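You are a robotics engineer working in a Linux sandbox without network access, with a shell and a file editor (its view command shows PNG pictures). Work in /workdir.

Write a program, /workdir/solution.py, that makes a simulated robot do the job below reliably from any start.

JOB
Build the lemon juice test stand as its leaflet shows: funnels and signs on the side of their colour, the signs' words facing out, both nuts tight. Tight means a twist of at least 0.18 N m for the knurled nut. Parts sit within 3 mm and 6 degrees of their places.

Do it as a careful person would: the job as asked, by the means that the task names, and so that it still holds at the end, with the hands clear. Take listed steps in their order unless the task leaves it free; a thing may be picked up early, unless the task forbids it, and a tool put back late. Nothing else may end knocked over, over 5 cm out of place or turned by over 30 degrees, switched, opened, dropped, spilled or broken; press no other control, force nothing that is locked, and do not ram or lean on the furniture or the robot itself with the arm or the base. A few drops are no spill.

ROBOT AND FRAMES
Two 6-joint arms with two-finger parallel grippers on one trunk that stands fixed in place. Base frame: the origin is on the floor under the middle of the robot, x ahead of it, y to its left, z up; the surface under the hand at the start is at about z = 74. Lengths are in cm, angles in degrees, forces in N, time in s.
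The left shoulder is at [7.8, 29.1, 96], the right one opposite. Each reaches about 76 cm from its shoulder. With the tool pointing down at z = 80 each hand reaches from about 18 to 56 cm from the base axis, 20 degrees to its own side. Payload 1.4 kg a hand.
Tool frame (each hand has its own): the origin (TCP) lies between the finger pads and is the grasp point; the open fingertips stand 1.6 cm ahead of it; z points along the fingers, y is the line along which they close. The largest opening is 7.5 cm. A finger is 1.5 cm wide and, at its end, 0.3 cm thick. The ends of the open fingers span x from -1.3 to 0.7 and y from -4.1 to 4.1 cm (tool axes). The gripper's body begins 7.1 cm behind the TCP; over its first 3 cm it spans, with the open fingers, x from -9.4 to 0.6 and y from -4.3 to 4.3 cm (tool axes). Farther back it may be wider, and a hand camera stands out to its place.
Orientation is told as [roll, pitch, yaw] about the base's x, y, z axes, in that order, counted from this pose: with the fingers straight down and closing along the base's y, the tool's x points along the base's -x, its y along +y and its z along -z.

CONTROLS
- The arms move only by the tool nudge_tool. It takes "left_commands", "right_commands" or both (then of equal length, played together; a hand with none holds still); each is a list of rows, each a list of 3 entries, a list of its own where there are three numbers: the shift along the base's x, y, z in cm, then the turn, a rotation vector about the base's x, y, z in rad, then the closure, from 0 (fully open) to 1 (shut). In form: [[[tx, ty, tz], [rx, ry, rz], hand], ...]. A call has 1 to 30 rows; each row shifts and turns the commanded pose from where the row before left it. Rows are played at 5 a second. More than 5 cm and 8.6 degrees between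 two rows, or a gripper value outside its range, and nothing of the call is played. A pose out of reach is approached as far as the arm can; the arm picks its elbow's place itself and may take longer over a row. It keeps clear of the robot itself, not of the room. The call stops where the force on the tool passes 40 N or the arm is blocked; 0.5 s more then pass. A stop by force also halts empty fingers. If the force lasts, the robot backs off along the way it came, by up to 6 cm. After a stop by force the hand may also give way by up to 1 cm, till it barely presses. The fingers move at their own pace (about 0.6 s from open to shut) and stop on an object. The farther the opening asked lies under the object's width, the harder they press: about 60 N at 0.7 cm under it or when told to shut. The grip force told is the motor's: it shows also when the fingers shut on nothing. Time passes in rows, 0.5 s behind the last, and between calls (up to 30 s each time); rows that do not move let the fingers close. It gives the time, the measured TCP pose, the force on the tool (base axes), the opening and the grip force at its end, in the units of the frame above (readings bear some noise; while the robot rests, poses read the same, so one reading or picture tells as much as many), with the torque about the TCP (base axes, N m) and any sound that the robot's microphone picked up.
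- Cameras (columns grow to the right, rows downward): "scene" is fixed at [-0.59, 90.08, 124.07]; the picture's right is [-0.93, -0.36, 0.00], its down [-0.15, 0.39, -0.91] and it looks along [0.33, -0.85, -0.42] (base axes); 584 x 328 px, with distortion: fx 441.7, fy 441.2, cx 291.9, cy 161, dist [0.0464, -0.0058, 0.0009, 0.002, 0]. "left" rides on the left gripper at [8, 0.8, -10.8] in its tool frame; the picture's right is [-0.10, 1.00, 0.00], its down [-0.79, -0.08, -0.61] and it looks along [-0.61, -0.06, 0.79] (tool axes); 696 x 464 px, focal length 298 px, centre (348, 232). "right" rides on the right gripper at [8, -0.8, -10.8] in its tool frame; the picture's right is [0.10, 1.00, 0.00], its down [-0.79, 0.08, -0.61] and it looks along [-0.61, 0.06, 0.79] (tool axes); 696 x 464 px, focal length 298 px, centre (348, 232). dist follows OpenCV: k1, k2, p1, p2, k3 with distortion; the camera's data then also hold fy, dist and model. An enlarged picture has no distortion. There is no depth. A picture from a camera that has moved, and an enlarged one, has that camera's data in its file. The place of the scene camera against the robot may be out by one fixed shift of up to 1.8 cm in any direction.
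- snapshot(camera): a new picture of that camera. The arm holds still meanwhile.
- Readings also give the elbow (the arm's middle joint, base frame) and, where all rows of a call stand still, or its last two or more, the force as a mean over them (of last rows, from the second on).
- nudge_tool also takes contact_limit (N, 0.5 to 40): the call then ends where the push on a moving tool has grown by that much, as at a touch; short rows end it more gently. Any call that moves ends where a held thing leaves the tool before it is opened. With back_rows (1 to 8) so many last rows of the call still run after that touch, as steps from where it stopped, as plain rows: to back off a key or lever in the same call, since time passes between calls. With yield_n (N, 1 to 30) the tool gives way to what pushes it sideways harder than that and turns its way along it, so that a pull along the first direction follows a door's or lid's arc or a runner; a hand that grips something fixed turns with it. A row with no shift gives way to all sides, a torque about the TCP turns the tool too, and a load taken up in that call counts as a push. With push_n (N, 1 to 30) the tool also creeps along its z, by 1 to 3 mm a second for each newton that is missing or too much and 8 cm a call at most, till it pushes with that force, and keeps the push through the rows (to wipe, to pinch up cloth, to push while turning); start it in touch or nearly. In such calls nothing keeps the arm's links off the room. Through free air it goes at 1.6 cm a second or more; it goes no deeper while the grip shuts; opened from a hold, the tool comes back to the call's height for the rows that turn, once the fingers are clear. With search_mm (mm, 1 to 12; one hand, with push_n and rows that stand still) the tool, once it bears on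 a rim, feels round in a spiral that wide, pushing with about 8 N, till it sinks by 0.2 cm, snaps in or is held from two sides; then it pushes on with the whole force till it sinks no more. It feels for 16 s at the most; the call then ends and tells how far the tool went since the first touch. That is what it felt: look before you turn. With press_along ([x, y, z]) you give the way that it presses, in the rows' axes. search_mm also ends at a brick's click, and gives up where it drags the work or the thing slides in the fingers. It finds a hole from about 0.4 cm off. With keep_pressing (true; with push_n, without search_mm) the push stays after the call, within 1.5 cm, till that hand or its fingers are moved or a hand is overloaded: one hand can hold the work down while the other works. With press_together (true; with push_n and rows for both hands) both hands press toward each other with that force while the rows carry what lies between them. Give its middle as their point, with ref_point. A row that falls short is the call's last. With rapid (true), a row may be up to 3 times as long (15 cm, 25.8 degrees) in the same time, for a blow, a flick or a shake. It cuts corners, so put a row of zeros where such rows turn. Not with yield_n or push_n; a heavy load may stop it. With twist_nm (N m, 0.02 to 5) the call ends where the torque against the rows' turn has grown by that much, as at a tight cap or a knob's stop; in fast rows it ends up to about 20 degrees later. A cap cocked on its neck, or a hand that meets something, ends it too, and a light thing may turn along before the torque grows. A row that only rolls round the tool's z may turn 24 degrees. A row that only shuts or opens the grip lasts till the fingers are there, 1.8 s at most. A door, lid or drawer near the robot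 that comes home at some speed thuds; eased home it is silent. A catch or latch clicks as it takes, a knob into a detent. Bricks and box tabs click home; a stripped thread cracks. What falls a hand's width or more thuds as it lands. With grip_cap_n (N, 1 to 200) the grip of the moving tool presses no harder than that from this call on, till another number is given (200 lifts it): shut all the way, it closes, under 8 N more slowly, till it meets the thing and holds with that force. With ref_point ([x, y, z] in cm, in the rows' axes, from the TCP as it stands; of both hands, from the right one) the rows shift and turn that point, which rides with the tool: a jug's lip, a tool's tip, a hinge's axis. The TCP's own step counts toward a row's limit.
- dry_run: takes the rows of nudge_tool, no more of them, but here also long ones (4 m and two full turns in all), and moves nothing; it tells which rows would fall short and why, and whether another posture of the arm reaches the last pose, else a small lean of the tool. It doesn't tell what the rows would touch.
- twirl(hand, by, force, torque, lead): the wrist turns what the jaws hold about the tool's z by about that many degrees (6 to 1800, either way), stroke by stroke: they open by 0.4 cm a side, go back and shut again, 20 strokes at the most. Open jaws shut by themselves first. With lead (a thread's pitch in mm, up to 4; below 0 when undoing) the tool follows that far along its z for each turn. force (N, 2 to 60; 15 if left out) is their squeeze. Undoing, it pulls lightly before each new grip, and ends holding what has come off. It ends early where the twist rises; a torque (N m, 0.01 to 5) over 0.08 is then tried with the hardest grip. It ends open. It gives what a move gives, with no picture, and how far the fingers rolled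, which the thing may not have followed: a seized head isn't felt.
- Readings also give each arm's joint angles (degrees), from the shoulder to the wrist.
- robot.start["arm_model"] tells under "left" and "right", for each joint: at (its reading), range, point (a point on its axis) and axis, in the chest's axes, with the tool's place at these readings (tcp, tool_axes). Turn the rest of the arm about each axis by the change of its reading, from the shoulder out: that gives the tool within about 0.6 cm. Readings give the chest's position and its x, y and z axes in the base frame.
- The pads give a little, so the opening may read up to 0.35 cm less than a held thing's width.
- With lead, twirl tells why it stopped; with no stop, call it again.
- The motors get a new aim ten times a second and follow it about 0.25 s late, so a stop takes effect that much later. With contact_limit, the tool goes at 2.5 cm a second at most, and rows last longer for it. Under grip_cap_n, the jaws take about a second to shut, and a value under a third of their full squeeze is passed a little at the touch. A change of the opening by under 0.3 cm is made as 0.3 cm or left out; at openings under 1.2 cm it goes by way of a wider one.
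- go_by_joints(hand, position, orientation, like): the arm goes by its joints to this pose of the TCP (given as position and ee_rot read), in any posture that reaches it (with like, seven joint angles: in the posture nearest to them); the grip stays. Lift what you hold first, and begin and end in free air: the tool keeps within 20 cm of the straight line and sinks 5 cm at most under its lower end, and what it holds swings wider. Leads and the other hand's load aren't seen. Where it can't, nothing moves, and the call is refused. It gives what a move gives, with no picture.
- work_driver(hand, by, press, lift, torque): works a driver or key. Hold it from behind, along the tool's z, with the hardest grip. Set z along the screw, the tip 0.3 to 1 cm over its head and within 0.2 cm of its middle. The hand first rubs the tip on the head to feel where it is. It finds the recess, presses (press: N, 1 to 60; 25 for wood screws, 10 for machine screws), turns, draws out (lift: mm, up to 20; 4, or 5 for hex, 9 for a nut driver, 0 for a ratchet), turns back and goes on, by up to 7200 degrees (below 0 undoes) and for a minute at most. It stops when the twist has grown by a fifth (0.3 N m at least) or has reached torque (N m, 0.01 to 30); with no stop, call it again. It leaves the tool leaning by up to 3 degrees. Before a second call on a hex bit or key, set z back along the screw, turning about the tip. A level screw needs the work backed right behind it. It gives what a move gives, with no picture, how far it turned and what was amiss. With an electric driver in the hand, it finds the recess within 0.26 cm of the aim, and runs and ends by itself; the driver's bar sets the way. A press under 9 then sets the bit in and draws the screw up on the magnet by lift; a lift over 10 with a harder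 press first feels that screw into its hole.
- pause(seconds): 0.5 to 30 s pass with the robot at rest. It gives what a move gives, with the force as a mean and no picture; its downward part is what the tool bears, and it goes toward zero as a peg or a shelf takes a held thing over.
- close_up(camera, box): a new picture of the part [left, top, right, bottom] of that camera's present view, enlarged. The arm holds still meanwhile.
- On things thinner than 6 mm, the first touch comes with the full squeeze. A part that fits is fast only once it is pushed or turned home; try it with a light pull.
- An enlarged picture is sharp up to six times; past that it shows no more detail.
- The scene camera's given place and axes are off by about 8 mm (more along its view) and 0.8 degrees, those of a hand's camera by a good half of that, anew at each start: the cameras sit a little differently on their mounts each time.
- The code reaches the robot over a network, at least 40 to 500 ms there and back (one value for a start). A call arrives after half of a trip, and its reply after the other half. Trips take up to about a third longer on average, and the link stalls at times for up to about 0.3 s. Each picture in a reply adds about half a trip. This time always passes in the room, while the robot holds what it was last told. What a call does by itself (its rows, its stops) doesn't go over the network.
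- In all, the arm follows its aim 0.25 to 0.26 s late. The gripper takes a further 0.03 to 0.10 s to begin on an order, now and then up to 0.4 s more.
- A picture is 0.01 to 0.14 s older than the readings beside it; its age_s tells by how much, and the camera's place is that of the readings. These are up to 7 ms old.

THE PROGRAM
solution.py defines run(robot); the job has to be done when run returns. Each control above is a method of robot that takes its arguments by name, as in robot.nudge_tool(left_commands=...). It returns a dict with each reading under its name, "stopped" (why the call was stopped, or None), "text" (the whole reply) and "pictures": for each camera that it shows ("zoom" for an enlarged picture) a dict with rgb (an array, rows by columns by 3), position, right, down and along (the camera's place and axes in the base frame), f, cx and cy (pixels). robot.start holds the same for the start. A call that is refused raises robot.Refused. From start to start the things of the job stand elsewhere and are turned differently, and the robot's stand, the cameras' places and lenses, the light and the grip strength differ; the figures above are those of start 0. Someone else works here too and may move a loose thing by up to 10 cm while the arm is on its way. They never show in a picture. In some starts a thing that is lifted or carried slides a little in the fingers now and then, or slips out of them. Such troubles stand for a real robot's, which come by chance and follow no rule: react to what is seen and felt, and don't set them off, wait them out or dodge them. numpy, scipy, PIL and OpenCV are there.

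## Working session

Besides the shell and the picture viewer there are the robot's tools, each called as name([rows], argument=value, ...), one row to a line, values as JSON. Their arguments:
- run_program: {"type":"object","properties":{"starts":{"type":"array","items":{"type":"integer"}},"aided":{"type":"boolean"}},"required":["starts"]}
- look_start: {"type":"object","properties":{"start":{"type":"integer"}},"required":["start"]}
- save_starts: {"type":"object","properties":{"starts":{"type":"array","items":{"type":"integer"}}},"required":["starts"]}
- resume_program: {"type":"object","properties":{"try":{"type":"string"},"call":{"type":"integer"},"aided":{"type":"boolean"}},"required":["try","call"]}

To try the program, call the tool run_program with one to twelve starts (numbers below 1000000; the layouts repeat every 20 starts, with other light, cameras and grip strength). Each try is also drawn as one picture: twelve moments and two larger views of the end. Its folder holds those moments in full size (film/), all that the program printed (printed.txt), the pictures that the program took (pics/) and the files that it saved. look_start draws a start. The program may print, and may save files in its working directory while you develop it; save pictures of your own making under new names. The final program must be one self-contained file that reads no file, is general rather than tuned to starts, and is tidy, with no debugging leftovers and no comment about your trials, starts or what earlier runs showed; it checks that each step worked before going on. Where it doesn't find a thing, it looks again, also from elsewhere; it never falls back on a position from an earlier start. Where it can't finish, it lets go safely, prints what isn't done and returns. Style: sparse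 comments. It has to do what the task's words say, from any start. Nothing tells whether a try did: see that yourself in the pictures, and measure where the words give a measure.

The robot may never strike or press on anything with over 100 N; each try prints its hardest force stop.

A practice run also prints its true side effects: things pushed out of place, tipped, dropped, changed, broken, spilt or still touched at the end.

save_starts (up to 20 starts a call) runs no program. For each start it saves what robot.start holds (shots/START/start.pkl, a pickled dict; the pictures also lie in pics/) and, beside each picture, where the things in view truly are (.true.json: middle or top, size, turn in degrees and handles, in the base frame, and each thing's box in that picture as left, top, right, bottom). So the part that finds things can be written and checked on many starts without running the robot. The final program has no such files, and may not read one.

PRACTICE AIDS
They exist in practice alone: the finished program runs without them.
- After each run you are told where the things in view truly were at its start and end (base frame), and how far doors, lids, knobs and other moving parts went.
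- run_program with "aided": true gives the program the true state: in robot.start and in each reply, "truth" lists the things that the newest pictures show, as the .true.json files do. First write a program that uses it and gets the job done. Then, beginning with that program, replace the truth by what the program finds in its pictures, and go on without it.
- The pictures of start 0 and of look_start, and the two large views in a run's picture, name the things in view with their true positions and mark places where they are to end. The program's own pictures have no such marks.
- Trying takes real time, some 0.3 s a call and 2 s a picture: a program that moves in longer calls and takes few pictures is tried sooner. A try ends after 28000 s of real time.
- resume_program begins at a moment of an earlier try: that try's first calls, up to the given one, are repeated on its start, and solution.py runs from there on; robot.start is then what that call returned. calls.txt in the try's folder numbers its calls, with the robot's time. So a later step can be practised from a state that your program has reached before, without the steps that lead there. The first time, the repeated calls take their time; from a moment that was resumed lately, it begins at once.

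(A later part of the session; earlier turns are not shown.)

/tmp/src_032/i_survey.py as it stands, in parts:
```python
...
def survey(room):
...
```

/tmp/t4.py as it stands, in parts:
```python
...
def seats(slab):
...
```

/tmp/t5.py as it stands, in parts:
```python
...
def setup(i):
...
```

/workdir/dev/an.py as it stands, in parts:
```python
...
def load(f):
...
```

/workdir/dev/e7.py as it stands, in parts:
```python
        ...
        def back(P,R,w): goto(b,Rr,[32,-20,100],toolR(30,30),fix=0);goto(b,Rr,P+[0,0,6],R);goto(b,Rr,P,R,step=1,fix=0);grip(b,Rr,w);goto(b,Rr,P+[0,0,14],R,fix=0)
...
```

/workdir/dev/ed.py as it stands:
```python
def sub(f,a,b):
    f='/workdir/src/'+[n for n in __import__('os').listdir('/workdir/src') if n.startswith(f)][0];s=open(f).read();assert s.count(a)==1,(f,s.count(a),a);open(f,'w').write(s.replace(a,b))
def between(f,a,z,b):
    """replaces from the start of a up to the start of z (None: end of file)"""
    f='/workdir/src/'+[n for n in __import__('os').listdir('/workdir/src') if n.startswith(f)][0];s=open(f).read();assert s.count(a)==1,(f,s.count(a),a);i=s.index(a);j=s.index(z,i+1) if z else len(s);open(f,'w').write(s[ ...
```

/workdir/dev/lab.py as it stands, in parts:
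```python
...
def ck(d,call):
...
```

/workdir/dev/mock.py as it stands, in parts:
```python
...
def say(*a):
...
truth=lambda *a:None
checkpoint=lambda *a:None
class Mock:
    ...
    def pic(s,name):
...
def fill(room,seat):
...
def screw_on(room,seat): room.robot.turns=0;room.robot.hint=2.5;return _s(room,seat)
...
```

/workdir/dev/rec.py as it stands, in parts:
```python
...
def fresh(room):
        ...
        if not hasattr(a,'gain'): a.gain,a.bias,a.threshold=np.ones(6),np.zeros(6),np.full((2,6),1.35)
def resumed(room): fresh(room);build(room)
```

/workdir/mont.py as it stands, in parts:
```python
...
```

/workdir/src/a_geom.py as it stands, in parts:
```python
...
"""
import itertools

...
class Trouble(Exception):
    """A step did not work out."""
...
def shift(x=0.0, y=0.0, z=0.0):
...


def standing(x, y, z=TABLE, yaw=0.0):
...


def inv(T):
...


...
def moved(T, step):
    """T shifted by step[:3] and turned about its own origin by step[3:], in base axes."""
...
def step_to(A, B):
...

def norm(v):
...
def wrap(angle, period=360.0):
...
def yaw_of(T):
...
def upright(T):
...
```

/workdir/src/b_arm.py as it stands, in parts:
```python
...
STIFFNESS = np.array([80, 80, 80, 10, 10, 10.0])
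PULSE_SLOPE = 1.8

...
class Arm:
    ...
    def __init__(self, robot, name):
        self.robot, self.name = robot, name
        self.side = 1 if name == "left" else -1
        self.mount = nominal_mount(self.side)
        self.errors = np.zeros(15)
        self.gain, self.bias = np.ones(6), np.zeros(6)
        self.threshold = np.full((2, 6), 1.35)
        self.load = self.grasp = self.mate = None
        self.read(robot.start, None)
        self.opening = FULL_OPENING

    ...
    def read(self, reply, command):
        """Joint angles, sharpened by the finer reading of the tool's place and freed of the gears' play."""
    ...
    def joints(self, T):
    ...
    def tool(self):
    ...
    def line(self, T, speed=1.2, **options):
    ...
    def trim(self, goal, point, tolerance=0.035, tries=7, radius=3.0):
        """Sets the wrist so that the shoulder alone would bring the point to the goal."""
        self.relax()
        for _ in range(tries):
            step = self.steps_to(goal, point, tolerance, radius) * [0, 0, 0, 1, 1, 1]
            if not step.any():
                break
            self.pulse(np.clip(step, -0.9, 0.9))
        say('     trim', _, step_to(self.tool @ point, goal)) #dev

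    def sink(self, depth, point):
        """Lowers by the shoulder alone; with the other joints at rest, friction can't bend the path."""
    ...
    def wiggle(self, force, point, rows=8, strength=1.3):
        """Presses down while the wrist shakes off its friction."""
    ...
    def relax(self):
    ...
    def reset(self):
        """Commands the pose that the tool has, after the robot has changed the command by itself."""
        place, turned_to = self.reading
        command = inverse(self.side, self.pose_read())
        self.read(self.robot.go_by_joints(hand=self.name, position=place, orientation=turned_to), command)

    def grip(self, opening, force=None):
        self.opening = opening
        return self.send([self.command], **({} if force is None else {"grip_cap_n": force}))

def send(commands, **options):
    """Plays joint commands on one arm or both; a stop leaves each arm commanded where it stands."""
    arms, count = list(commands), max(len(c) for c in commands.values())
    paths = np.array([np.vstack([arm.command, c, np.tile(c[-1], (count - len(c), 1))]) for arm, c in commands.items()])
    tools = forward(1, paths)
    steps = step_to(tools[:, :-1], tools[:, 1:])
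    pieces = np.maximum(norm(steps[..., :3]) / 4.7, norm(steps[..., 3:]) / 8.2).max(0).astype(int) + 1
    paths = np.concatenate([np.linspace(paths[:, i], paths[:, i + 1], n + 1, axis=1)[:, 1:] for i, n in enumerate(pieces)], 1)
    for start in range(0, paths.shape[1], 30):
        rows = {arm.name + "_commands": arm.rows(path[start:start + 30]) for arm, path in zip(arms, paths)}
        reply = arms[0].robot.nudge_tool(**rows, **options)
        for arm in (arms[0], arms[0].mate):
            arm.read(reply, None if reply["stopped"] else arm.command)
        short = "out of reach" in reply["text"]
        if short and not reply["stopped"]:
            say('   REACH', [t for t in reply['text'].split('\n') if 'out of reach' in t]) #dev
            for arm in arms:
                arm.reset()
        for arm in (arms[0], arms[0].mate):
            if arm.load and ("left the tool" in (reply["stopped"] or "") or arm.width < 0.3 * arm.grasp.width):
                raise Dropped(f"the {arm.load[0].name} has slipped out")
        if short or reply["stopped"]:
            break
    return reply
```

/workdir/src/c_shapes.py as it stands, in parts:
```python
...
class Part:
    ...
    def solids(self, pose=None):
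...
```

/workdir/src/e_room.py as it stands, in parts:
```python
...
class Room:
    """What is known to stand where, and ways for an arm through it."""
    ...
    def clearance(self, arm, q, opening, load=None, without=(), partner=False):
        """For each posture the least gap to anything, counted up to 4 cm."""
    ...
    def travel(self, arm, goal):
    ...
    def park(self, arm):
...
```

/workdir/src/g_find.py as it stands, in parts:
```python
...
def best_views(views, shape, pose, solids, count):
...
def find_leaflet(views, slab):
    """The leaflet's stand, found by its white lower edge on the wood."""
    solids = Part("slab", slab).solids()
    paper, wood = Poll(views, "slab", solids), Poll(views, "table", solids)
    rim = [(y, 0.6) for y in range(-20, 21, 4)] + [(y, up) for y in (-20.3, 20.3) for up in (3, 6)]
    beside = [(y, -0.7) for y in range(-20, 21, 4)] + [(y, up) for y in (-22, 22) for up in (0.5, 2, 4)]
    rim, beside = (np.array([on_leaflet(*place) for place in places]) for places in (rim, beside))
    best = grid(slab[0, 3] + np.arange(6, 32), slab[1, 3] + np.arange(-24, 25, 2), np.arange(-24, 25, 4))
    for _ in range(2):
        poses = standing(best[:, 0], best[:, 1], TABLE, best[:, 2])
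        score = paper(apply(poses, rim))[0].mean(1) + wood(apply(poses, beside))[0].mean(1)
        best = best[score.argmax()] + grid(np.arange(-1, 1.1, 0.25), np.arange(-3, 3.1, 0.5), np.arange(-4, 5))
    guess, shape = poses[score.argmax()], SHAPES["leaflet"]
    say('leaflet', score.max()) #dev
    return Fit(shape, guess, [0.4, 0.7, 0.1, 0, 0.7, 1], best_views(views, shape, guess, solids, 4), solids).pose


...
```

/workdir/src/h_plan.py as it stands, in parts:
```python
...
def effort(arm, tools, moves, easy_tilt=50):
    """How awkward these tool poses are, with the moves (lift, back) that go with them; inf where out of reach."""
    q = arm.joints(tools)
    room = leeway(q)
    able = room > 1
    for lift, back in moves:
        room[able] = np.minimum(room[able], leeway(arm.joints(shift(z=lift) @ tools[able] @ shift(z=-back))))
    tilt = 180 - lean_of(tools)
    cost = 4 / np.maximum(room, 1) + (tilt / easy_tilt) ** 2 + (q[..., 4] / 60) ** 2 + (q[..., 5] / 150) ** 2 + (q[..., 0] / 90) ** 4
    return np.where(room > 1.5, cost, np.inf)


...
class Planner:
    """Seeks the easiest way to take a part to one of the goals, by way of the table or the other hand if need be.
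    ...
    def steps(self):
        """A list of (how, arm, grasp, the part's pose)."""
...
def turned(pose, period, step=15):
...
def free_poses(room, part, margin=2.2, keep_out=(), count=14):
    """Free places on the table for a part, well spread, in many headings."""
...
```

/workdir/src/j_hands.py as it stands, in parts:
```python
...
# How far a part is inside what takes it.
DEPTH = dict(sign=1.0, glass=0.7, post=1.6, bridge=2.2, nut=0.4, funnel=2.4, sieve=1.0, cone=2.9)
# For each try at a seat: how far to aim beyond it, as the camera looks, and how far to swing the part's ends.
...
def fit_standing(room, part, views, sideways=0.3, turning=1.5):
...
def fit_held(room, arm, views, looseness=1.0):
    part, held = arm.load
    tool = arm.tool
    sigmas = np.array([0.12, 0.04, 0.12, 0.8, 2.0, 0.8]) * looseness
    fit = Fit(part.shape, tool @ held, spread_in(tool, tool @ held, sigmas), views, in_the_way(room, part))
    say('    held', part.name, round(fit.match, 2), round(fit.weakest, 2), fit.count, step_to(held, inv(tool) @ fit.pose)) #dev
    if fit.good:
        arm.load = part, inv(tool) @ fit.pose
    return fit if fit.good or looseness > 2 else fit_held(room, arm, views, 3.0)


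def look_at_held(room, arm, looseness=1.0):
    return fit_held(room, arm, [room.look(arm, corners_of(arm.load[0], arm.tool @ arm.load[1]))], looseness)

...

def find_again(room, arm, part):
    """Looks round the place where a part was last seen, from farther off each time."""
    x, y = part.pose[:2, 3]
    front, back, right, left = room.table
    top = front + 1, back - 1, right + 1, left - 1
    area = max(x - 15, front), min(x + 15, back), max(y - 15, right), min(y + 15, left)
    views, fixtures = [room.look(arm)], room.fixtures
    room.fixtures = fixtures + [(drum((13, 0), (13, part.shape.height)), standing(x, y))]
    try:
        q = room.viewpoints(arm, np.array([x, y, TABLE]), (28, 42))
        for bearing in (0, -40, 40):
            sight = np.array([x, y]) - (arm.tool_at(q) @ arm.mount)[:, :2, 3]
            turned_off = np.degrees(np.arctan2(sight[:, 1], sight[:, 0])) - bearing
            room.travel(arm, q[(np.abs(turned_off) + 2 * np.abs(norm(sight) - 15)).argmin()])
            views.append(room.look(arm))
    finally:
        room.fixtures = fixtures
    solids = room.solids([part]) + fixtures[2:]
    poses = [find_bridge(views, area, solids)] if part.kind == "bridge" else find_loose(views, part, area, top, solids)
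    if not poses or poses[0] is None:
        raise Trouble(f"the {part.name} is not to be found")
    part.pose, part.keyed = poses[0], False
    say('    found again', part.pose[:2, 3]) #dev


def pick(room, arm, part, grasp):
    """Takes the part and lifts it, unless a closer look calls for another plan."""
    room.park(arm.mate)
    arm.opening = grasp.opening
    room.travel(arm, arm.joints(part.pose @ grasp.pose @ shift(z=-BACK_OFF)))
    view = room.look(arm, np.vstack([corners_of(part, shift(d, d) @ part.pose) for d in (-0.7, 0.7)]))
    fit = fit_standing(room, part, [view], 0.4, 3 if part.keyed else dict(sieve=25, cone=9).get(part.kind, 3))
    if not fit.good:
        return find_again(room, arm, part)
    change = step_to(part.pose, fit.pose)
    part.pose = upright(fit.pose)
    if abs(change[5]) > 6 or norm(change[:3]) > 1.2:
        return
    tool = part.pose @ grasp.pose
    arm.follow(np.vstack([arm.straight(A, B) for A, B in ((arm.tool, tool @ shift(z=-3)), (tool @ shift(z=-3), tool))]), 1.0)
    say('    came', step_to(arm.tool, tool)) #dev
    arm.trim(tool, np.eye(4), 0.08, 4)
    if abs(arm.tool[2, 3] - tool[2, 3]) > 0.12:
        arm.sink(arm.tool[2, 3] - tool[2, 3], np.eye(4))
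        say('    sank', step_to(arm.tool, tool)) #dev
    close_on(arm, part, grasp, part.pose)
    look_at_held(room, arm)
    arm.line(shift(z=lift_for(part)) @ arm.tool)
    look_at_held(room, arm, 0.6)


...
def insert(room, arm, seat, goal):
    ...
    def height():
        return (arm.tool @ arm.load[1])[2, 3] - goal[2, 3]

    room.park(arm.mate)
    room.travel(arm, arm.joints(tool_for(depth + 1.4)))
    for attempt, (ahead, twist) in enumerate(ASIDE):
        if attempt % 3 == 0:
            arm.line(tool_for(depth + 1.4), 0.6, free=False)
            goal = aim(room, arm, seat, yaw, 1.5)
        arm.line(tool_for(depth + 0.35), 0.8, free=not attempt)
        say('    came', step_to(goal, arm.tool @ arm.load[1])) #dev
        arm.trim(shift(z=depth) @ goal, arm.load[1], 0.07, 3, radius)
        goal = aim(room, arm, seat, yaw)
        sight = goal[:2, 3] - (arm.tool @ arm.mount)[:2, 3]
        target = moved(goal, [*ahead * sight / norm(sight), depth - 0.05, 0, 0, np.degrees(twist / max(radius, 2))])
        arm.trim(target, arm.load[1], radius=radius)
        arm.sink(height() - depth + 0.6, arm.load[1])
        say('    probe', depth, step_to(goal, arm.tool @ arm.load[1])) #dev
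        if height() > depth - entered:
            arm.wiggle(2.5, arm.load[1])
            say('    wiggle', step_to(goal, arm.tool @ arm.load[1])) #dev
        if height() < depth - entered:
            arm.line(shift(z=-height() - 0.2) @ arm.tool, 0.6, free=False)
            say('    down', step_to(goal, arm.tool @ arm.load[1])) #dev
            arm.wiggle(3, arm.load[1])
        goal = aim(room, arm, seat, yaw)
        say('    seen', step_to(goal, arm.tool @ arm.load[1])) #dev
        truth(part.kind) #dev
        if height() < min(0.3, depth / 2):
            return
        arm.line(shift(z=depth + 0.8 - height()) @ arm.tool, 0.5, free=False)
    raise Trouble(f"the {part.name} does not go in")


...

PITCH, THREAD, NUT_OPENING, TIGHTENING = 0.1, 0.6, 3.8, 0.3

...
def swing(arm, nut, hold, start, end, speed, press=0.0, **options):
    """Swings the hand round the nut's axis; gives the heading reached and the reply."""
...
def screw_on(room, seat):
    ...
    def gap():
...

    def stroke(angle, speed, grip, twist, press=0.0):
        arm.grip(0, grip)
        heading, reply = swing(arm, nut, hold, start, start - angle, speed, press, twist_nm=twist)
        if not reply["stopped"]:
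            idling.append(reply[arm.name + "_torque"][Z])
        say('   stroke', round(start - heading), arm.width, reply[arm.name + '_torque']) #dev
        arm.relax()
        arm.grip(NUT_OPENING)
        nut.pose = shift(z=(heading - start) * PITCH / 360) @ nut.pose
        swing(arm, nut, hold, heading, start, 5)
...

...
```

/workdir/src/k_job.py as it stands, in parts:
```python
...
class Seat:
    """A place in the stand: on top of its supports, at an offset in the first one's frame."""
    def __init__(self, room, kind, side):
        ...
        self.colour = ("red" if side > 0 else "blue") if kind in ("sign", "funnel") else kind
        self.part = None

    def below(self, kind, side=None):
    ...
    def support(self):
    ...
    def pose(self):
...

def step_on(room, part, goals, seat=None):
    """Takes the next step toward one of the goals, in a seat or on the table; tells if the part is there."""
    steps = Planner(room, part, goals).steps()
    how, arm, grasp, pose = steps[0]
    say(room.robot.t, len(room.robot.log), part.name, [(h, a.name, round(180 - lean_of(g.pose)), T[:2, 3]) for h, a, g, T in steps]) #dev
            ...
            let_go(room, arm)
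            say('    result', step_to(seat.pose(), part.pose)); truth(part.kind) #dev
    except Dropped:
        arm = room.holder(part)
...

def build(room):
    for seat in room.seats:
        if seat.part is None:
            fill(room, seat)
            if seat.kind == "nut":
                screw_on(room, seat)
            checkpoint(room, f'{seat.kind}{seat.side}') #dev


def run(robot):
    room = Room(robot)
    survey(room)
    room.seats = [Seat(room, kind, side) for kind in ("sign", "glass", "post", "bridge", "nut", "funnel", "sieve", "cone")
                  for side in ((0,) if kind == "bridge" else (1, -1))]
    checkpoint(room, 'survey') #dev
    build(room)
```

```bash
cd /workdir && python3 - <<'E'
exec(open('/workdir/dev/lab.py').read())
d='/workdir/runs/038_start9'
cs=[int(os.path.basename(f)[3:7]) for f in sorted(glob.glob(d+'/ck_*.pkl'))]
for k in (0,1):
  for c in cs:
    a=ck(d,c).arms[k]; print(c,a.name,'gain',a.gain,'bias',a.bias,'thr',a.threshold[:,3:].ravel())
L=pickle.load(open(d+'/log.pkl','rb'))
for i,l in enumerate(L):
    t=l[2].get('text','')
    ex=[x for x in t.split('\n') if not any(x.startswith(p) for p in ('time_s','left_','right_','chest','left joints','right joints'))]
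    if l[0]=='nudge_tool' and ex and any(ex): print(i,ex)
    if l[0]=='go_by_joints': print(i,l[1],ex)
E
```

```text
46 left gain [1.06 0.96 1.03 0.94 0.98 0.99] bias [ 0.   -0.08  0.15 -0.07  0.02 -0.01] thr [1.35 1.35 1.35 1.35 1.35 1.35]
80 left gain [1.05 0.92 1.06 0.91 0.97 0.91] bias [ 0.    0.06 -0.15  0.08  0.03  0.07] thr [1.44 1.35 1.35 1.09 1.35 1.35]
114 left gain [1.02 0.97 1.06 0.9  0.96 0.84] bias [ 0.    0.18 -0.27  0.27  0.01  0.02] thr [1.44 1.2  1.35 1.55 1.33 1.35]
144 left gain [0.99 0.94 1.13 1.05 0.92 0.83] bias [ 0.    0.25 -0.4   0.31  0.05  0.03] thr [0.86 1.14 1.35 1.51 1.33 1.35]
180 left gain [0.99 0.97 1.03 1.01 0.92 0.83] bias [ 0.    0.24 -0.4   0.31  0.05  0.03] thr [1.06 1.2  1.2  1.36 1.49 1.23]
219 left gain [0.92 0.97 1.12 0.88 0.92 0.81] bias [ 0.    0.27 -0.4   0.4   0.05  0.05] thr [0.74 1.16 1.03 1.49 1.26 1.22]
252 left gain [0.92 0.95 1.12 0.87 0.92 0.78] bias [ 0.    0.4  -0.4   0.4   0.05  0.08] thr [0.68 1.32 1.03 1.49 1.26 1.35]
382 left gain [0.97 0.98 1.14 0.96 0.9  0.8 ] bias [ 0.    0.31 -0.4   0.12  0.07  0.06] thr [1.44 1.86 1.03 2.08 0.83 2.4 ]
590 left gain [0.96 0.96 1.2  0.84 0.86 0.79] bias [ 0.    0.32 -0.34  0.    0.02  0.06] thr [1.44 1.86 1.03 2.08 0.83 2.4 ]
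758 left gain [0.94 0.93 1.05 0.96 0.85 0.82] bias [ 0.    0.09  0.03 -0.24 -0.03  0.07] thr [1.5  1.86 1.03 1.11 1.57 2.4 ]
797 left gain [0.96 0.93 1.03 1.05 0.97 0.94] bias [ 0.    0.09  0.01 -0.15  0.09  0.19] thr [1.5  1.86 1.03 1.11 1.57 2.4 ]
860 left gain [0.89 1.08 1.11 0.91 1.09 0.94] bias [ 0.    0.11  0.03 -0.31  0.21  0.4 ] thr [2.4  1.41 1.03 1.11 1.93 2.4 ]
916 left gain [0.93 0.92 1.13 1.   1.03 1.06] bias [ 0.    0.16 -0.01 -0.4   0.27  0.4 ] thr [2.17 1.41 1.03 1.79 2.15 2.4 ]
974 left gain [0.88 1.04 0.97 1.   1.03 1.  ] bias [ 0.    0.1   0.19 -0.4   0.27  0.4 ] thr [2.4  0.96 1.03 1.47 2.34 2.4 ]
1017 left gain [0.9  1.01 1.13 0.86 1.11 1.06] bias [ 0.    0.21  0.12 -0.4   0.4   0.4 ] thr [2.17 0.73 1.03 1.47 2.4  2.4 ]
1058 left gain [0.91 1.06 1.05 0.85 1.12 1.  ] bias [ 0.    0.2   0.16 -0.39  0.4   0.4 ] thr [1.95 0.73 1.03 1.71 2.4  2.4 ]
46 right gain [1.06 1.07 1.13 1.18 1.04 0.89] bias [ 0.   -0.02 -0.05  0.    0.09  0.02] thr [1.35 1.35 1.35 1.35 1.35 1.35]
80 right gain [1.02 1.09 1.16 1.12 1.04 0.84] bias [ 0.   -0.04 -0.02 -0.06  0.09  0.07] thr [1.35 1.35 1.35 1.35 1.35 1.35]
114 right gain [1.02 1.09 1.16 1.12 1.04 0.84] bias [ 0.   -0.04 -0.02 -0.06  0.09  0.07] thr [1.35 1.35 1.35 1.35 1.35 1.35]
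144 right gain [1.02 1.09 1.16 1.12 1.04 0.84] bias [ 0.   -0.04 -0.02 -0.06  0.09  0.07] thr [1.35 1.35 1.35 1.35 1.35 1.35]
180 right gain [1.02 1.09 1.16 1.12 1.04 0.84] bias [ 0.   -0.04 -0.02 -0.06  0.09  0.07] thr [1.35 1.35 1.35 1.35 1.35 1.35]
219 right gain [1.02 1.09 1.16 1.12 1.04 0.84] bias [ 0.   -0.04 -0.02 -0.06  0.09  0.07] thr [1.35 1.35 1.35 1.35 1.35 1.35]
252 right gain [1.02 1.09 1.16 1.12 1.04 0.84] bias [ 0.   -0.04 -0.02 -0.06  0.09  0.07] thr [1.35 1.35 1.35 1.35 1.35 1.35]
382 right gain [1.02 1.09 1.16 1.12 1.04 0.84] bias [ 0.   -0.04 -0.02 -0.06  0.09  0.07] thr [1.35 1.35 1.35 1.35 1.35 1.35]
590 right gain [1.02 1.04 1.14 0.98 1.01 0.81] bias [ 0.   -0.07  0.12 -0.23  0.13  0.11] thr [1.59 1.3  1.35 1.03 1.35 1.25]
758 right gain [1.   1.02 1.13 0.98 1.07 0.87] bias [ 0.   -0.05  0.1  -0.23  0.19  0.17] thr [1.59 1.3  1.35 1.03 1.35 1.25]
797 right gain [1.02 0.99 1.01 0.98 1.04 0.84] bias [ 0.    0.    0.04 -0.23  0.12  0.16] thr [1.5  1.36 1.35 1.66 1.25 1.25]
860 right gain [1.03 1.08 0.97 1.   0.99 0.79] bias [ 0.    0.08 -0.05 -0.13  0.07  0.09] thr [1.5  1.36 1.35 1.61 1.25 1.25]
916 right gain [1.01 1.12 1.12 0.93 1.02 0.8 ] bias [ 0.    0.06 -0.04 -0.21  0.1   0.1 ] thr [1.5  1.36 1.35 1.38 1.33 1.25]
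974 right gain [1.   1.01 1.03 1.01 0.99 0.88] bias [ 0.    0.16 -0.19  0.08  0.07  0.09] thr [1.5  1.36 1.35 1.38 1.33 1.25]
1017 right gain [1.04 1.05 1.15 1.03 0.99 0.86] bias [ 0.    0.17 -0.2   0.14  0.04  0.06] thr [1.5  1.36 1.35 1.38 1.33 1.25]
1058 right gain [1.07 1.03 1.14 0.99 0.93 0.86] bias [ 0.    0.12 -0.09  0.06  0.08  0.06] thr [1.5  1.36 1.35 1.38 1.33 1.25]
579 ['stopped in row 8 (right hand): the torque grew by the amount asked; the commanded pose is now the measured one']
748 ['stopped in row 8 (left hand): the torque grew by the amount asked; the commanded pose is now the measured one']
```

```bash
cd /workdir && cat > /tmp/e1.py <<'E'
exec(open('/workdir/dev/ed.py').read())
sub('b_','''        short = "out of reach" in reply["text"]
        if short and not reply["stopped"]:
            say('   REACH', [t for t in reply['text'].split('\\n') if 'out of reach' in t]) #dev
            for arm in arms:
                arm.reset()
''','''        short = "out of reach" in reply["text"]
        if short or reply["stopped"]:
            say('   RESET', [t for t in reply['text'].split('\\n') if 'out of reach' in t]) #dev
            for arm in (arms[0], arms[0].mate) if reply["stopped"] else arms:
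                arm.reset()
''')
sub('b_','''        self.read(self.robot.go_by_joints(hand=self.name, position=place, orientation=turned_to), command)
''','''        try:
            self.read(self.robot.go_by_joints(hand=self.name, position=place, orientation=turned_to), command)
        except self.robot.Refused:
            self.command = command
''')
sub('b_','''        self.relax()
        for _ in range(tries):''','''        self.relax()
        self.threshold += 0.2 * (PULSE_START - self.threshold)
        for _ in range(tries):''')
sub('b_','PULSE_SLOPE = 1.8','PULSE_START, PULSE_SLOPE = 1.35, 1.8')
sub('b_','np.full((2, 6), 1.35)','np.full((2, 6), PULSE_START)')
sub('h_','''    return np.where(room > 1.5, cost, np.inf)''','''    cost += (np.maximum(50 - q[..., 2], 0) / 11) ** 2
    return np.where(room > 1.5, cost, np.inf)''')
sub('j_','cone=2.9)','cone=2.8)')
sub('j_','''    if abs(arm.tool[2, 3] - tool[2, 3]) > 0.12:
        arm.sink(arm.tool[2, 3] - tool[2, 3], np.eye(4))
        say('    sank', step_to(arm.tool, tool)) #dev
''','''    for _ in range(2):
        if not -0.25 < arm.tool[2, 3] - tool[2, 3] < 0.15:
            arm.sink(arm.tool[2, 3] - tool[2, 3], np.eye(4))
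            say('    sank', step_to(arm.tool, tool)) #dev
''')
sub('j_','''        return (arm.tool @ arm.load[1])[2, 3] - goal[2, 3]

''','''        return (arm.tool @ arm.load[1])[2, 3] - goal[2, 3]

    def askew():
        return step_to(arm.tool @ arm.load[1], goal)[5] * bool(part.shape.period)

    def press_home():
        arm.line(moved(arm.tool @ arm.load[1], [0, 0, -height() - 0.2, 0, 0, askew()]) @ inv(arm.load[1]), 0.6, free=False)
        say('    down', step_to(goal, arm.tool @ arm.load[1])) #dev
        if height() > 0.15:
            arm.wiggle(3, arm.load[1])

''')
sub('j_','''            arm.line(shift(z=-height() - 0.2) @ arm.tool, 0.6, free=False)
            say('    down', step_to(goal, arm.tool @ arm.load[1])) #dev
            arm.wiggle(3, arm.load[1])
        goal''','''            press_home()
        goal''')
sub('j_','''        if height() < min(0.3, depth / 2):
            return
''','''        if height() < min(0.3, depth / 2):
            if part.kind in ("funnel", "sieve") and abs(askew()) > 2:
                press_home()
            return
''')
sub('j_','0.1, 0.6, 3.8, 0.3','0.1, 0.6, 5.4, 0.3')
between('j_','    def stroke(angle',None,'''    def come():
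        arm.opening = NUT_OPENING
        room.travel(arm, arm.joints(standing(*nut.pose[:3, 3] + [0, 0, 3], start) @ hold))
        gap()
        arm.line(standing(*nut.pose[:3, 3], start) @ hold)

    def grip(force):
        for _ in range(3):
            arm.grip(0, force)
            if abs(arm.width - 2.4) < 0.3:
                return
            say('   MISSED', arm.width) #dev
            arm.grip(NUT_OPENING)
            arm.line(shift(z=3) @ arm.tool)
            come()
        raise Trouble("the fingers miss the nut")

    def stroke(press):
        """Turns the nut and swings back; tells if it met a stop."""
        grip(15)
        heading, reply = swing(arm, nut, hold, start, start - span, 5, press, twist_nm=0.2)
        if not reply["stopped"]:
            idling.append(reply[arm.name + "_torque"][Z])
        say('   stroke', round(start - heading), arm.width, reply[arm.name + '_torque']) #dev
        arm.relax()
        arm.grip(NUT_OPENING)
        nut.pose = shift(z=(heading - start) * PITCH / 360) @ nut.pose
        swing(arm, nut, hold, heading, start, 5)
        return "torque" in (reply["stopped"] or "")

    def tighten():
        """Turns in short steps till the wrist reads enough more than it did while the nut ran free."""
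        grip(60)
        heading, torque = start, 0
        while torque < TIGHTENING and heading > start - span + 8:
            _, reply = swing(arm, nut, hold, heading, heading - 8, 1.5)
            heading -= 8
            torque = reply[arm.name + "_torque"][Z] - np.median(idling)
            say('   tighten', start - heading, round(torque, 2), arm.width); truth('nut') #dev
        arm.relax()
        arm.grip(NUT_OPENING)
        return torque >= TIGHTENING

    idling = [0.1]
    room.park(arm.mate)
    come()
    for count in range(int(360 * 10 / span)):
        if count % 3 == 0:
            left = gap()
            say('   gap', left) #dev
        if stroke(1.5 * (left > THREAD - 0.15)) and gap() < 0.15:
            if tighten():
                arm.line(shift(z=3) @ arm.tool)
                return
            swing(arm, nut, hold, yaw_of(arm.tool @ inv(hold)), start, 5)
    raise Trouble("the nut does not get tight")


''')
E
python3 /tmp/e1.py; grep -n "true\|twist\|N m" runs/038_start9/*.txt | head; ls runs/038_start9 | grep -v "^p[0-9]\|^ck"; cat dev/mock.py
```

```text
calls.txt
film
film.png
fits.pkl
log.pkl
pics
printed.txt
say.txt
solution.py
"""control-flow smoke test: ideal arms with dry friction, vision that confirms every guess"""
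exec(open('/tmp/t5.py').read().split("if __name__")[0])
import traceback
VERB='-v' in sys.argv
def say(*a):
    if VERB or not str(a[0]).startswith('  ') or 'TROUBLE' in str(a[0]): print(*[str(x).replace('array(','').replace('np.float64','') for x in a],flush=True)
truth=lambda *a:None
checkpoint=lambda *a:None
class Mock:
    Refused=KeyError
    def __init__(s,start):
        s.start=start;s.t=0;s.log=[];s.cmd={};s.q={};s.w={'left':7.5,'right':7.5};s.hint=4;s.turns=0
        for n in('left','right'):
            a=Arm(s,n);s.cmd[n]=a.pose_read();s.q[n]=a.q
    def reply(s,stopped=None):
        r=dict(stopped=stopped,text='',time_s=s.t);s.log.append(0)
        if stopped: s.cmd={n:forward(k,s.q[n]) for n,k in(('left',1),('right',-1))}
        for n,side in(('left',1),('right',-1)):
            q=s.q[n];T=forward(side,q);k=-side
            r[n+'_position']=T[:3,3];r[n+'_ee_rot']=Rotation.from_matrix((T@turn(Y,180))[:3,:3]).as_euler('xyz',degrees=True)
            r[n+'_joint angles']=[k*q[0],q[1],0,q[2],q[3],k*q[4]+90,k*q[5]];r[n+'_grip_width']=s.w[n];r[n+'_torque']=[0,0,.1+.5*(s.turns>12)];r[n+'_contact_force']=[0,0,0]
        return r
    def nudge_tool(s,left_commands=None,right_commands=None,**k):
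        for n,side,rows in(('left',1,left_commands),('right',-1,right_commands)):
            for t,r,c in rows or[]:
                assert norm(np.array(t))<=5 and np.degrees(norm(np.array(r)))<=8.6 and len(rows)<=30
                s.cmd[n]=moved(s.cmd[n],np.r_[t,np.degrees(r)]);c_=inverse(side,s.cmd[n]);assert np.isfinite(c_).all()
                f,g=loading(s.q[n]);s.q[n]=np.clip(s.q[n],c_-g-f,c_-g+f);s.w[n]=7.5*(1-c) if c<1 else (s.w[n] if getattr(s,'c'+n,0)==1 else s.hint);setattr(s,'c'+n,c)
        s.t+=.5+.2*len(left_commands or right_commands)
        if 'twist_nm' in k: s.turns+=1
        return s.reply('torque' if 'twist_nm' in k and s.turns>12 else None)
    def pic(s,name):
        r=s.reply();r['pictures']={name:dict(rgb=np.zeros((464,696,3),np.uint8),f=298,cx=348,cy=232)};return r
    def snapshot(s,camera): return s.pic(camera)
    def close_up(s,camera,box): return s.pic('zoom')
class Fit:
    def __init__(s,shape,guess,spread,views,others=(),search=True): s.pose=guess;s.good=True;s.match=s.weakest=.9;s.match=np.random.choice([.2,.9]) if shape is SHAPES['socket'] else .9;s.count=99;s.doubt=np.zeros(6)
_c=close_on
def close_on(arm,part,grasp,*a): arm.robot.hint=grasp.width-.05;return _c(arm,part,grasp,*a)
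_f=fill
def fill(room,seat):
    _f(room,seat);p=seat.part;p.pose=standing(*seat.pose()[:3,3],yaw_of(p.pose))
_s=screw_on
def screw_on(room,seat): room.robot.turns=0;room.robot.hint=2.5;return _s(room,seat)
if __name__=='__main__':
  for i in [int(a) for a in sys.argv[1:] if a.isdigit()]:
    room=setup(i);room.robot=m=Mock(room.robot.start)
    for a in room.arms: a.robot=m;a.wood=np.zeros(3)
    K=[a[2:].split(',') for a in sys.argv if a.startswith('k=')]
    if K: room.seats=[s for s in room.seats if s.kind in K[0]]
    t=time.time()
    try: build(room)
    except Exception: print(traceback.format_exc()[-900:])
    print('layout',i,'sim',round(m.t),'calls',len(m.log),'cpu',round(time.time()-t))
```

```bash
cd /workdir && for d in runs/03[4-8]_start*; do grep -B1 "result" $d/say.txt | grep "see" | awk '{n=($2=="red"||$2=="blue")?1:0; print $(2+n),$(3+n),$(4+n),$(5+n)}'; done | sort | awk '{a[$1]=a[$1]" "$2"/"$3} END{for(k in a) print k,a[k]}'; echo; cat runs/03[4-8]_start*/say.txt | grep "^    see\|^    held\|^    base" | awk '{n=($2=="red"||$2=="blue")?1:0; k=$1" "$(2+n); t[k]++; if($(4+n)<=0.33) b[k]++} END{for(k in t) print k,t[k],b[k]+0}' | sort
```

```text
sieve  0.79/0.73 0.82/0.77
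funnel  0.74/0.52 0.76/0.6
nut  0.74/0.55 0.8/0.69 0.81/0.73
glass  0.65/0.49 0.67/0.37 0.74/0.57 0.74/0.6 0.77/0.66 0.78/0.63 0.85/0.75
cone  0.76/0.62 0.79/0.7
bridge  0.84/0.69 0.86/0.78
post  0.83/0.7 0.84/0.76 0.89/0.77 0.89/0.81 0.92/0.86 0.93/0.87
sign  0.89/0.78 0.91/0.83 0.95/0.92 0.95/0.92 0.97/0.94 0.97/0.95 0.98/0.96 0.99/0.98

base bridge 45 3
base funnel 6 1
base sieve 6 0
base slab 152 5
held bridge 20 0
held cone 12 0
held funnel 13 0
held glass 36 2
held nut 21 0
held post 35 0
held sieve 16 0
held sign 142 4
see bridge 6 0
see cone 4 0
see funnel 6 0
see glass 15 1
see nut 40 0
see post 14 0
see sieve 10 0
see sign 17 0
seen [ 46 46
seen [-0. 2 1
seen [-0.01 3 3
seen [-0.02 1 0
seen [-0.03 1 1
seen [-0.04 4 1
seen [-0.05 3 3
seen [-0.06 1 1
seen [-0.07 1 1
seen [-0.08 1 1
seen [-0.11 1 0
seen [-0.19 1 0
```

```bash
cd /workdir && cat > /tmp/e2.py <<'E'
exec(open('/workdir/dev/ed.py').read())
sub('j_','''    if fit.good:
        part.pose = fit.pose
    return fit


def fit_support''','''    if fit.good:
        part.pose = fit.pose
    else:
        find_again(room, arm, part)


def fit_support''')
sub('j_','''    solids = room.solids([part]) + fixtures[2:]
''','''    solids = room.solids([part]) + fixtures[2:]
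    fit = fit_standing(room, part, best_views(views, part.shape, part.pose, solids, 2), 0.5, 5)
    if fit.good:
        part.pose = upright(fit.pose)
        return
''')
sub('j_','''        return find_again(room, arm, part)
''','''        find_again(room, arm, part)
        raise Trouble(f"the {part.name} was not where it had been")
''')
sub('k_','''else T


def step_on''','''else T

    def takes(self, part):
        miss = inv(self.pose()) @ part.pose
        askew = wrap(yaw_of(miss), part.shape.period) if part.shape.period else 0
        return norm(miss[:2, 3]) < 0.7 and abs(miss[2, 3]) < 0.45 and abs(askew) < 4.5


def step_on''')
sub('k_','''            say('    result', step_to(seat.pose(), part.pose)); truth(part.kind) #dev
''','''            say('    result', step_to(seat.pose(), part.pose), seat.takes(part)); truth(part.kind) #dev
            return seat.takes(part)
''')
between('k_','def build(room)',None,'''def build(room):
    for seat in room.seats:
        if seat.part is None:
            fill(room, seat)
            if seat.kind == "nut":
                screw_on(room, seat)
            seat.done = True
            checkpoint(room, f'{seat.kind}{seat.side}') #dev


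def withdraw(room):
    """Sets down whatever is still held and draws both hands back."""
    for arm in room.arms:
        with contextlib.suppress(Trouble):
            if arm.load:
                part = arm.load[0]
                any(step_on(room, part, free_poses(room, part)) for _ in range(4))
    for arm in room.arms + room.arms[:1]:
        with contextlib.suppress(Trouble):
            room.park(arm)


def run(robot):
    room = Room(robot)
    room.seats = [Seat(room, kind, side) for kind in ("sign", "glass", "post", "bridge", "nut", "funnel", "sieve", "cone")
                  for side in ((0,) if kind == "bridge" else (1, -1))]
    try:
        survey(room)
        checkpoint(room, 'survey') #dev
        build(room)
    except (Trouble, robot.Refused) as trouble:
        say(traceback.format_exc()) #dev
        print(f"Stopped: {trouble}.")
    withdraw(room)
    left = [seat.name for seat in room.seats if not seat.done]
    print("Not done: " + ", ".join(left) if left else "The stand is built.")
''')
sub('k_','''        self.part = None
''','''        self.name = kind + {1: " on the red side", 0: "", -1: " on the blue side"}[side]
        self.part, self.done = None, False
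''')
sub('a_','import itertools','import contextlib\nimport itertools')
E
python3 /tmp/e2.py
python3 - <<'E'
s=open('/workdir/dev/mock.py').read()
s=s.replace("    def pic(s,name):","    def go_by_joints(s,**k): return s.reply()\n    def pic(s,name):")
s=s.replace("p.pose=standing(*seat.pose()[:3,3],yaw_of(p.pose))","y=yaw_of(seat.pose());p.pose=standing(*seat.pose()[:3,3],y+(round((yaw_of(p.pose)-y)/p.shape.period)*p.shape.period if p.shape.period else 0))")
open('/workdir/dev/mock.py','w').write(s)
s=open('/workdir/dev/rec.py').read()
s=s.replace("def resumed(room): fresh(room);build(room)","def resumed(room):\n    fresh(room)\n    try: build(room)\n    except Trouble: say(traceback.format_exc())\n    withdraw(room)")
open('/workdir/dev/rec.py','w').write(s)
E
(timeout 500 python3 dev/mock.py 2 | tail -22 | cut -c1-200) & (timeout 500 python3 dev/mock.py 13 | tail -42 | cut -c1-200) ; wait
```

```text
NoWay: no grasp gets the nut to its place

During handling of the above exception, another exception occurred:

Traceback (most recent call last):
  File "/workdir/dev/mock.py", line 53, in <module>
    try: build(room)
         ~~~~~^^^^^^
  File "/workdir/src/k_job.py", line 110, in build
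    fill(room, seat)
    ~~~~^^^^^^^^^^^^
  File "/workdir/dev/mock.py", line 43, in fill
    _f(room,seat);p=seat.part;y=yaw_of(seat.pose());p.pose=standing(*seat.pose()[:3,3],y+(round((yaw_of(p.pose)-y)/p.shape.period)*p.shape.period if p.shape.period else 0))
    ~~^^^^^^^^^^^
  File "/workdir/src/k_job.py", line 103, in fill
    make_way(room, part, goals)
    ~~~~~~~~^^^^^^^^^^^^^^^^^^^
  File "/workdir/src/k_job.py", line 90, in make_way
    raise Trouble(f"no grasp gets the {part.name} to its place")
Trouble: no grasp gets the nut to its place

layout 2 sim 280 calls 256 cpu 181
166.39999999999995 96 blue sign [('air', 'left', 131, [29.94,  0.07])), ('air', 'right', 49, [36.03,  1.71])), ('seat', 'right', 49, [68.64, -7.28]))]
202.99999999999994 111 blue sign [('air', 'right', 49, [36.03,  1.71])), ('seat', 'right', 49, [68.64, -7.28]))]
243.89999999999992 127 blue sign [('seat', 'right', 49, [68.64, -7.28]))]
283.1000000000001 156 glass [('pick', 'left', 35, [52.3, 35.1])), ('seat', 'left', 35, [62.34,  8.32]))]
298.70000000000005 165 glass [('seat', 'left', 35, [62.34,  8.32]))]
320.50000000000017 188 glass [('pick', 'left', 49, [42.6, 30.5])), ('seat', 'left', 49, [63.07, -2.06]))]
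332.20000000000016 196 glass [('seat', 'left', 49, [63.07, -2.06]))]
362.9000000000004 224 post [('pick', 'left', 35, [65.5, 25.7])), ('seat', 'left', 35, [61.83, 15.6 ]))]
374.1000000000004 233 post [('seat', 'left', 35, [61.83, 15.6 ]))]
399.50000000000057 260 post [('pick', 'left', 35, [65.9, 32.9])), ('table', 'left', 35, [41.2,  1. ])), ('pick', 'right', 42, [41.2,  1. ])), ('seat', 'right', 42, [63.57, -9.34]))]
410.1000000000006 269 post [('table', 'left', 35, [41.2,  1. ])), ('pick', 'right', 42, [41.2,  1. ])), ('seat', 'right', 42, [63.57, -9.34]))]
425.8000000000006 278 post [('pick', 'right', 42, [41.16,  1.01])), ('seat', 'right', 42, [63.57, -9.34]))]
441.40000000000055 287 post [('seat', 'right', 42, [63.57, -9.34]))]
462.8000000000006 308 bridge [('pick', 'left', 49, [47.8,  8.5])), ('seat', 'left', 49, [62.7 ,  3.13]))]
481.70000000000067 320 bridge [('seat', 'left', 49, [62.7 ,  3.13]))]
506.40000000000083 347 nut [('pick', 'left', 35, [52.6, 27.6])), ('seat', 'left', 35, [61.83, 15.6 ]))]
516.7000000000008 355 nut [('seat', 'left', 35, [61.83, 15.6 ]))]
719.6000000000032 485 nut [('pick', 'left', 7, [42.7, 43.1])), ('table', 'left', 7, [42.7, 11.5])), ('pick', 'right', 42, [42.7, 11.5])), ('seat', 'right', 42, [63.57, -9.34]))]
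729.7000000000032 493 nut [('table', 'left', 7, [42.7, -0.5])), ('pick', 'right', 42, [42.7, -0.5])), ('seat', 'right', 42, [63.57, -9.34]))]
"no grasp gets the {self.part.name} to its place")
NoWay: no grasp gets the nut to its place

During handling of the above exception, another exception occurred:

Traceback (most recent call last):
  File "/workdir/dev/mock.py", line 53, in <module>
    try: build(room)
         ~~~~~^^^^^^
  File "/workdir/src/k_job.py", line 110, in build
    fill(room, seat)
    ~~~~^^^^^^^^^^^^
  File "/workdir/dev/mock.py", line 43, in fill
    _f(room,seat);p=seat.part;y=yaw_of(seat.pose());p.pose=standing(*seat.pose()[:3,3],y+(round((yaw_of(p.pose)-y)/p.shape.period)*p.shape.period if p.shape.period else 0))
    ~~^^^^^^^^^^^
  File "/workdir/src/k_job.py", line 103, in fill
    make_way(room, part, goals)
    ~~~~~~~~^^^^^^^^^^^^^^^^^^^
  File "/workdir/src/k_job.py", line 90, in make_way
    raise Trouble(f"no grasp gets the {part.name} to its place")
Trouble: no grasp gets the nut to its place

layout 13 sim 743 calls 501 cpu 191
```

```bash
cd /workdir && cat /tmp/t5.py; cat > /tmp/d1.py <<'E'
import sys
sys.argv=['x']
exec(open('/workdir/dev/mock.py').read().split("if __name__=='__main__'")[0])
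room=setup(2)
for s in room.seats[:7]:
    p=[p for p in room.parts if (p.kind,p.colour)==(s.kind,s.colour) and not p.done][0];p.pose=s.pose();p.done=True;s.part=p
s=room.seats[7];print(s.pose()[:3,3],s.support.pose[:3,3])
nut=[p for p in room.parts if p.kind=='nut'][0]
P=Planner(room,nut,turned(s.pose(),0))
print(np.isfinite(P.cost).sum((1,2)))
arm=room.arms[1]
g=np.argmin(P.cost[1,1]);q=arm.joints(P.poses[1]@P.held[g]);print(q,room.clearance(arm,q,4.4,without=[nut]))
print(P.steps())
E
python3 /tmp/d1.py
```

```text
exec(open('/workdir/dev/lab.py').read())
say=lambda *a:None
def setup(i):
    r=Fake();r.start=pickle.load(open(f'shots/{i}/start.pkl','rb'));room=Room(r);P=true_parts(i);P.sort(key=lambda p:p.kind!='slab');room.parts=P
    b=[p for p in P if p.colour=='blue' and p.kind=='sign'][0];P.append(Part('rack',b.pose@shift(-4.4,3.15,-1.4)))
    slab=P[0];room.table=(slab.pose[0,3]-27,100,-53,56);room.fixtures=[(SHAPES['leaflet'].solids[0],standing(slab.pose[0,3]+11,slab.pose[1,3]-3))]
    room.fixtures=[f for f in room.fixtures if min(f[0].distance(apply(inv(f[1]),p.pose[:3,3]+[0,0,2]))-p.shape.radius for p in P if p.kind!='slab')>0]
    room.seats=[Seat(room, kind, side) for kind in ("sign", "glass", "post", "bridge", "nut", "funnel", "sieve", "cone") for side in ((0,) if kind == "bridge" else (1, -1))]
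    return room
if __name__=='__main__':
  for i in map(int,sys.argv[1:]):
    room=setup(i);out=[]
    for seat in room.seats:
        t=time.time();T=seat.pose();p=min([p for p in room.parts if (p.kind,p.colour)==(seat.kind,seat.colour) and not p.done],key=lambda p:norm(p.pose[:2,3]-T[:2,3]))
        try:
            P=Planner(room,p,turned(T,p.shape.period));pl=P.steps()
            if len(pl)>2 or P.total>4.5: out.append(f'{p.name}{seat.side} {P.total:.1f} {time.time()-t:.0f}s '+' '.join(f'{h[0]}{a.name[0].upper()}{180-lean_of(g.pose):.0f}/{leeway(a.joints(P_@g.pose)):.0f}' for h,a,g,P_ in pl))
        except Trouble as e: out.append(f'!!! {e}')
        p.pose=T;p.done=True;seat.part=p
    print(i,'\n    '.join(out),flush=True)
[48.03 -3.74 88.2 ] [48.9   8.73 86.4 ]
[286 137 137 137 137 137 137 137 137 137 137 137 137 137 137 137 137 137 137 137 137 137 137 137 137]
[32.3  41.31 66.1  51.71  2.25  5.88] [1.71]
[('pick', <__main__.Arm object at 0x7faf6c673e00>, <__main__.Grasp object at 0x7faf6b97c910>, array([[ 0.94,  0.34,  0.  , 22.8 ],
       [-0.34,  0.94,  0.  , 14.8 ],
       [ 0.  ,  0.  ,  1.  , 74.  ],
       [ 0.  ,  0.  ,  0.  ,  1.  ]])), ('table', <__main__.Arm object at 0x7faf6c673e00>, <__main__.Grasp object at 0x7faf6b97c910>, array([[ 1.  ,  0.09,  0.  , 34.  ],
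       [-0.09,  1.  ,  0.  , -0.5 ],
       [ 0.  ,  0.  ,  1.  , 74.  ],
       [ 0.  ,  0.  ,  0.  ,  1.  ]])), ('pick', <__main__.Arm object at 0x7faf697542d0>, <__main__.Grasp object at 0x7faf6b942a50>, array([[ 1.  ,  0.09,  0.  , 34.  ],
       [-0.09,  1.  ,  0.  , -0.5 ],
       [ 0.  ,  0.  ,  1.  , 74.  ],
       [ 0.  ,  0.  ,  0.  ,  1.  ]])), ('seat', <__main__.Arm object at 0x7faf697542d0>, <__main__.Grasp object at 0x7faf6b942a50>, array([[ 0.95,  0.33,  0.  , 48.03],
       [-0.33,  0.95,  0.  , -3.74],
       [ 0.  ,  0.  ,  1.  , 88.2 ],
       [ 0.  ,  0.  ,  0.  ,  1.  ]]))]
```

```bash
cd /workdir && timeout 550 python3 dev/mock.py 2 k=post,bridge,nut -v 2>&1 | grep -v "held\|base\|trim" | grep -A22 -m1 " nut \[" | cut -c1-220
```

```text
107.59999999999998 101 nut [('pick', 'left', 0, [22.8, 14.8])), ('table', 'left', 0, [34. , -0.5])), ('pick', 'right', 14, [34. , -0.5])), ('seat', 'right', 14, [48.03, -3.74]))]
    see nut 0.9 0.9 99 [0. 0. 0. 0. 0. 0.]
    came [-0.04 -0.04 -0.    0.01 -0.02 -0.12]
    width 2.5
118.89999999999998 109 nut [('table', 'left', 0, [34. , -0.5])), ('pick', 'right', 14, [34. , -0.5])), ('seat', 'right', 14, [48.03, -3.74]))]
    set [ 0.08  0.07 -0.3   0.02 -0.04  0.16]
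    see nut 0.9 0.9 99 [0. 0. 0. 0. 0. 0.]
"no grasp gets the {self.part.name} to its place")
NoWay: no grasp gets the nut to its place

During handling of the above exception, another exception occurred:

Traceback (most recent call last):
  File "/workdir/dev/mock.py", line 53, in <module>
    try: build(room)
         ~~~~~^^^^^^
  File "/workdir/src/k_job.py", line 110, in build
    fill(room, seat)
    ~~~~^^^^^^^^^^^^
  File "/workdir/dev/mock.py", line 43, in fill
    _f(room,seat);p=seat.part;y=yaw_of(seat.pose());p.pose=standing(*seat.pose()[:3,3],y+(round((yaw_of(p.pose)-y)/p.shape.period)*p.shape.period if p.shape.period else 0))
    ~~^^^^^^^^^^^
  File "/workdir/src/k_job.py", line 103, in fill
```

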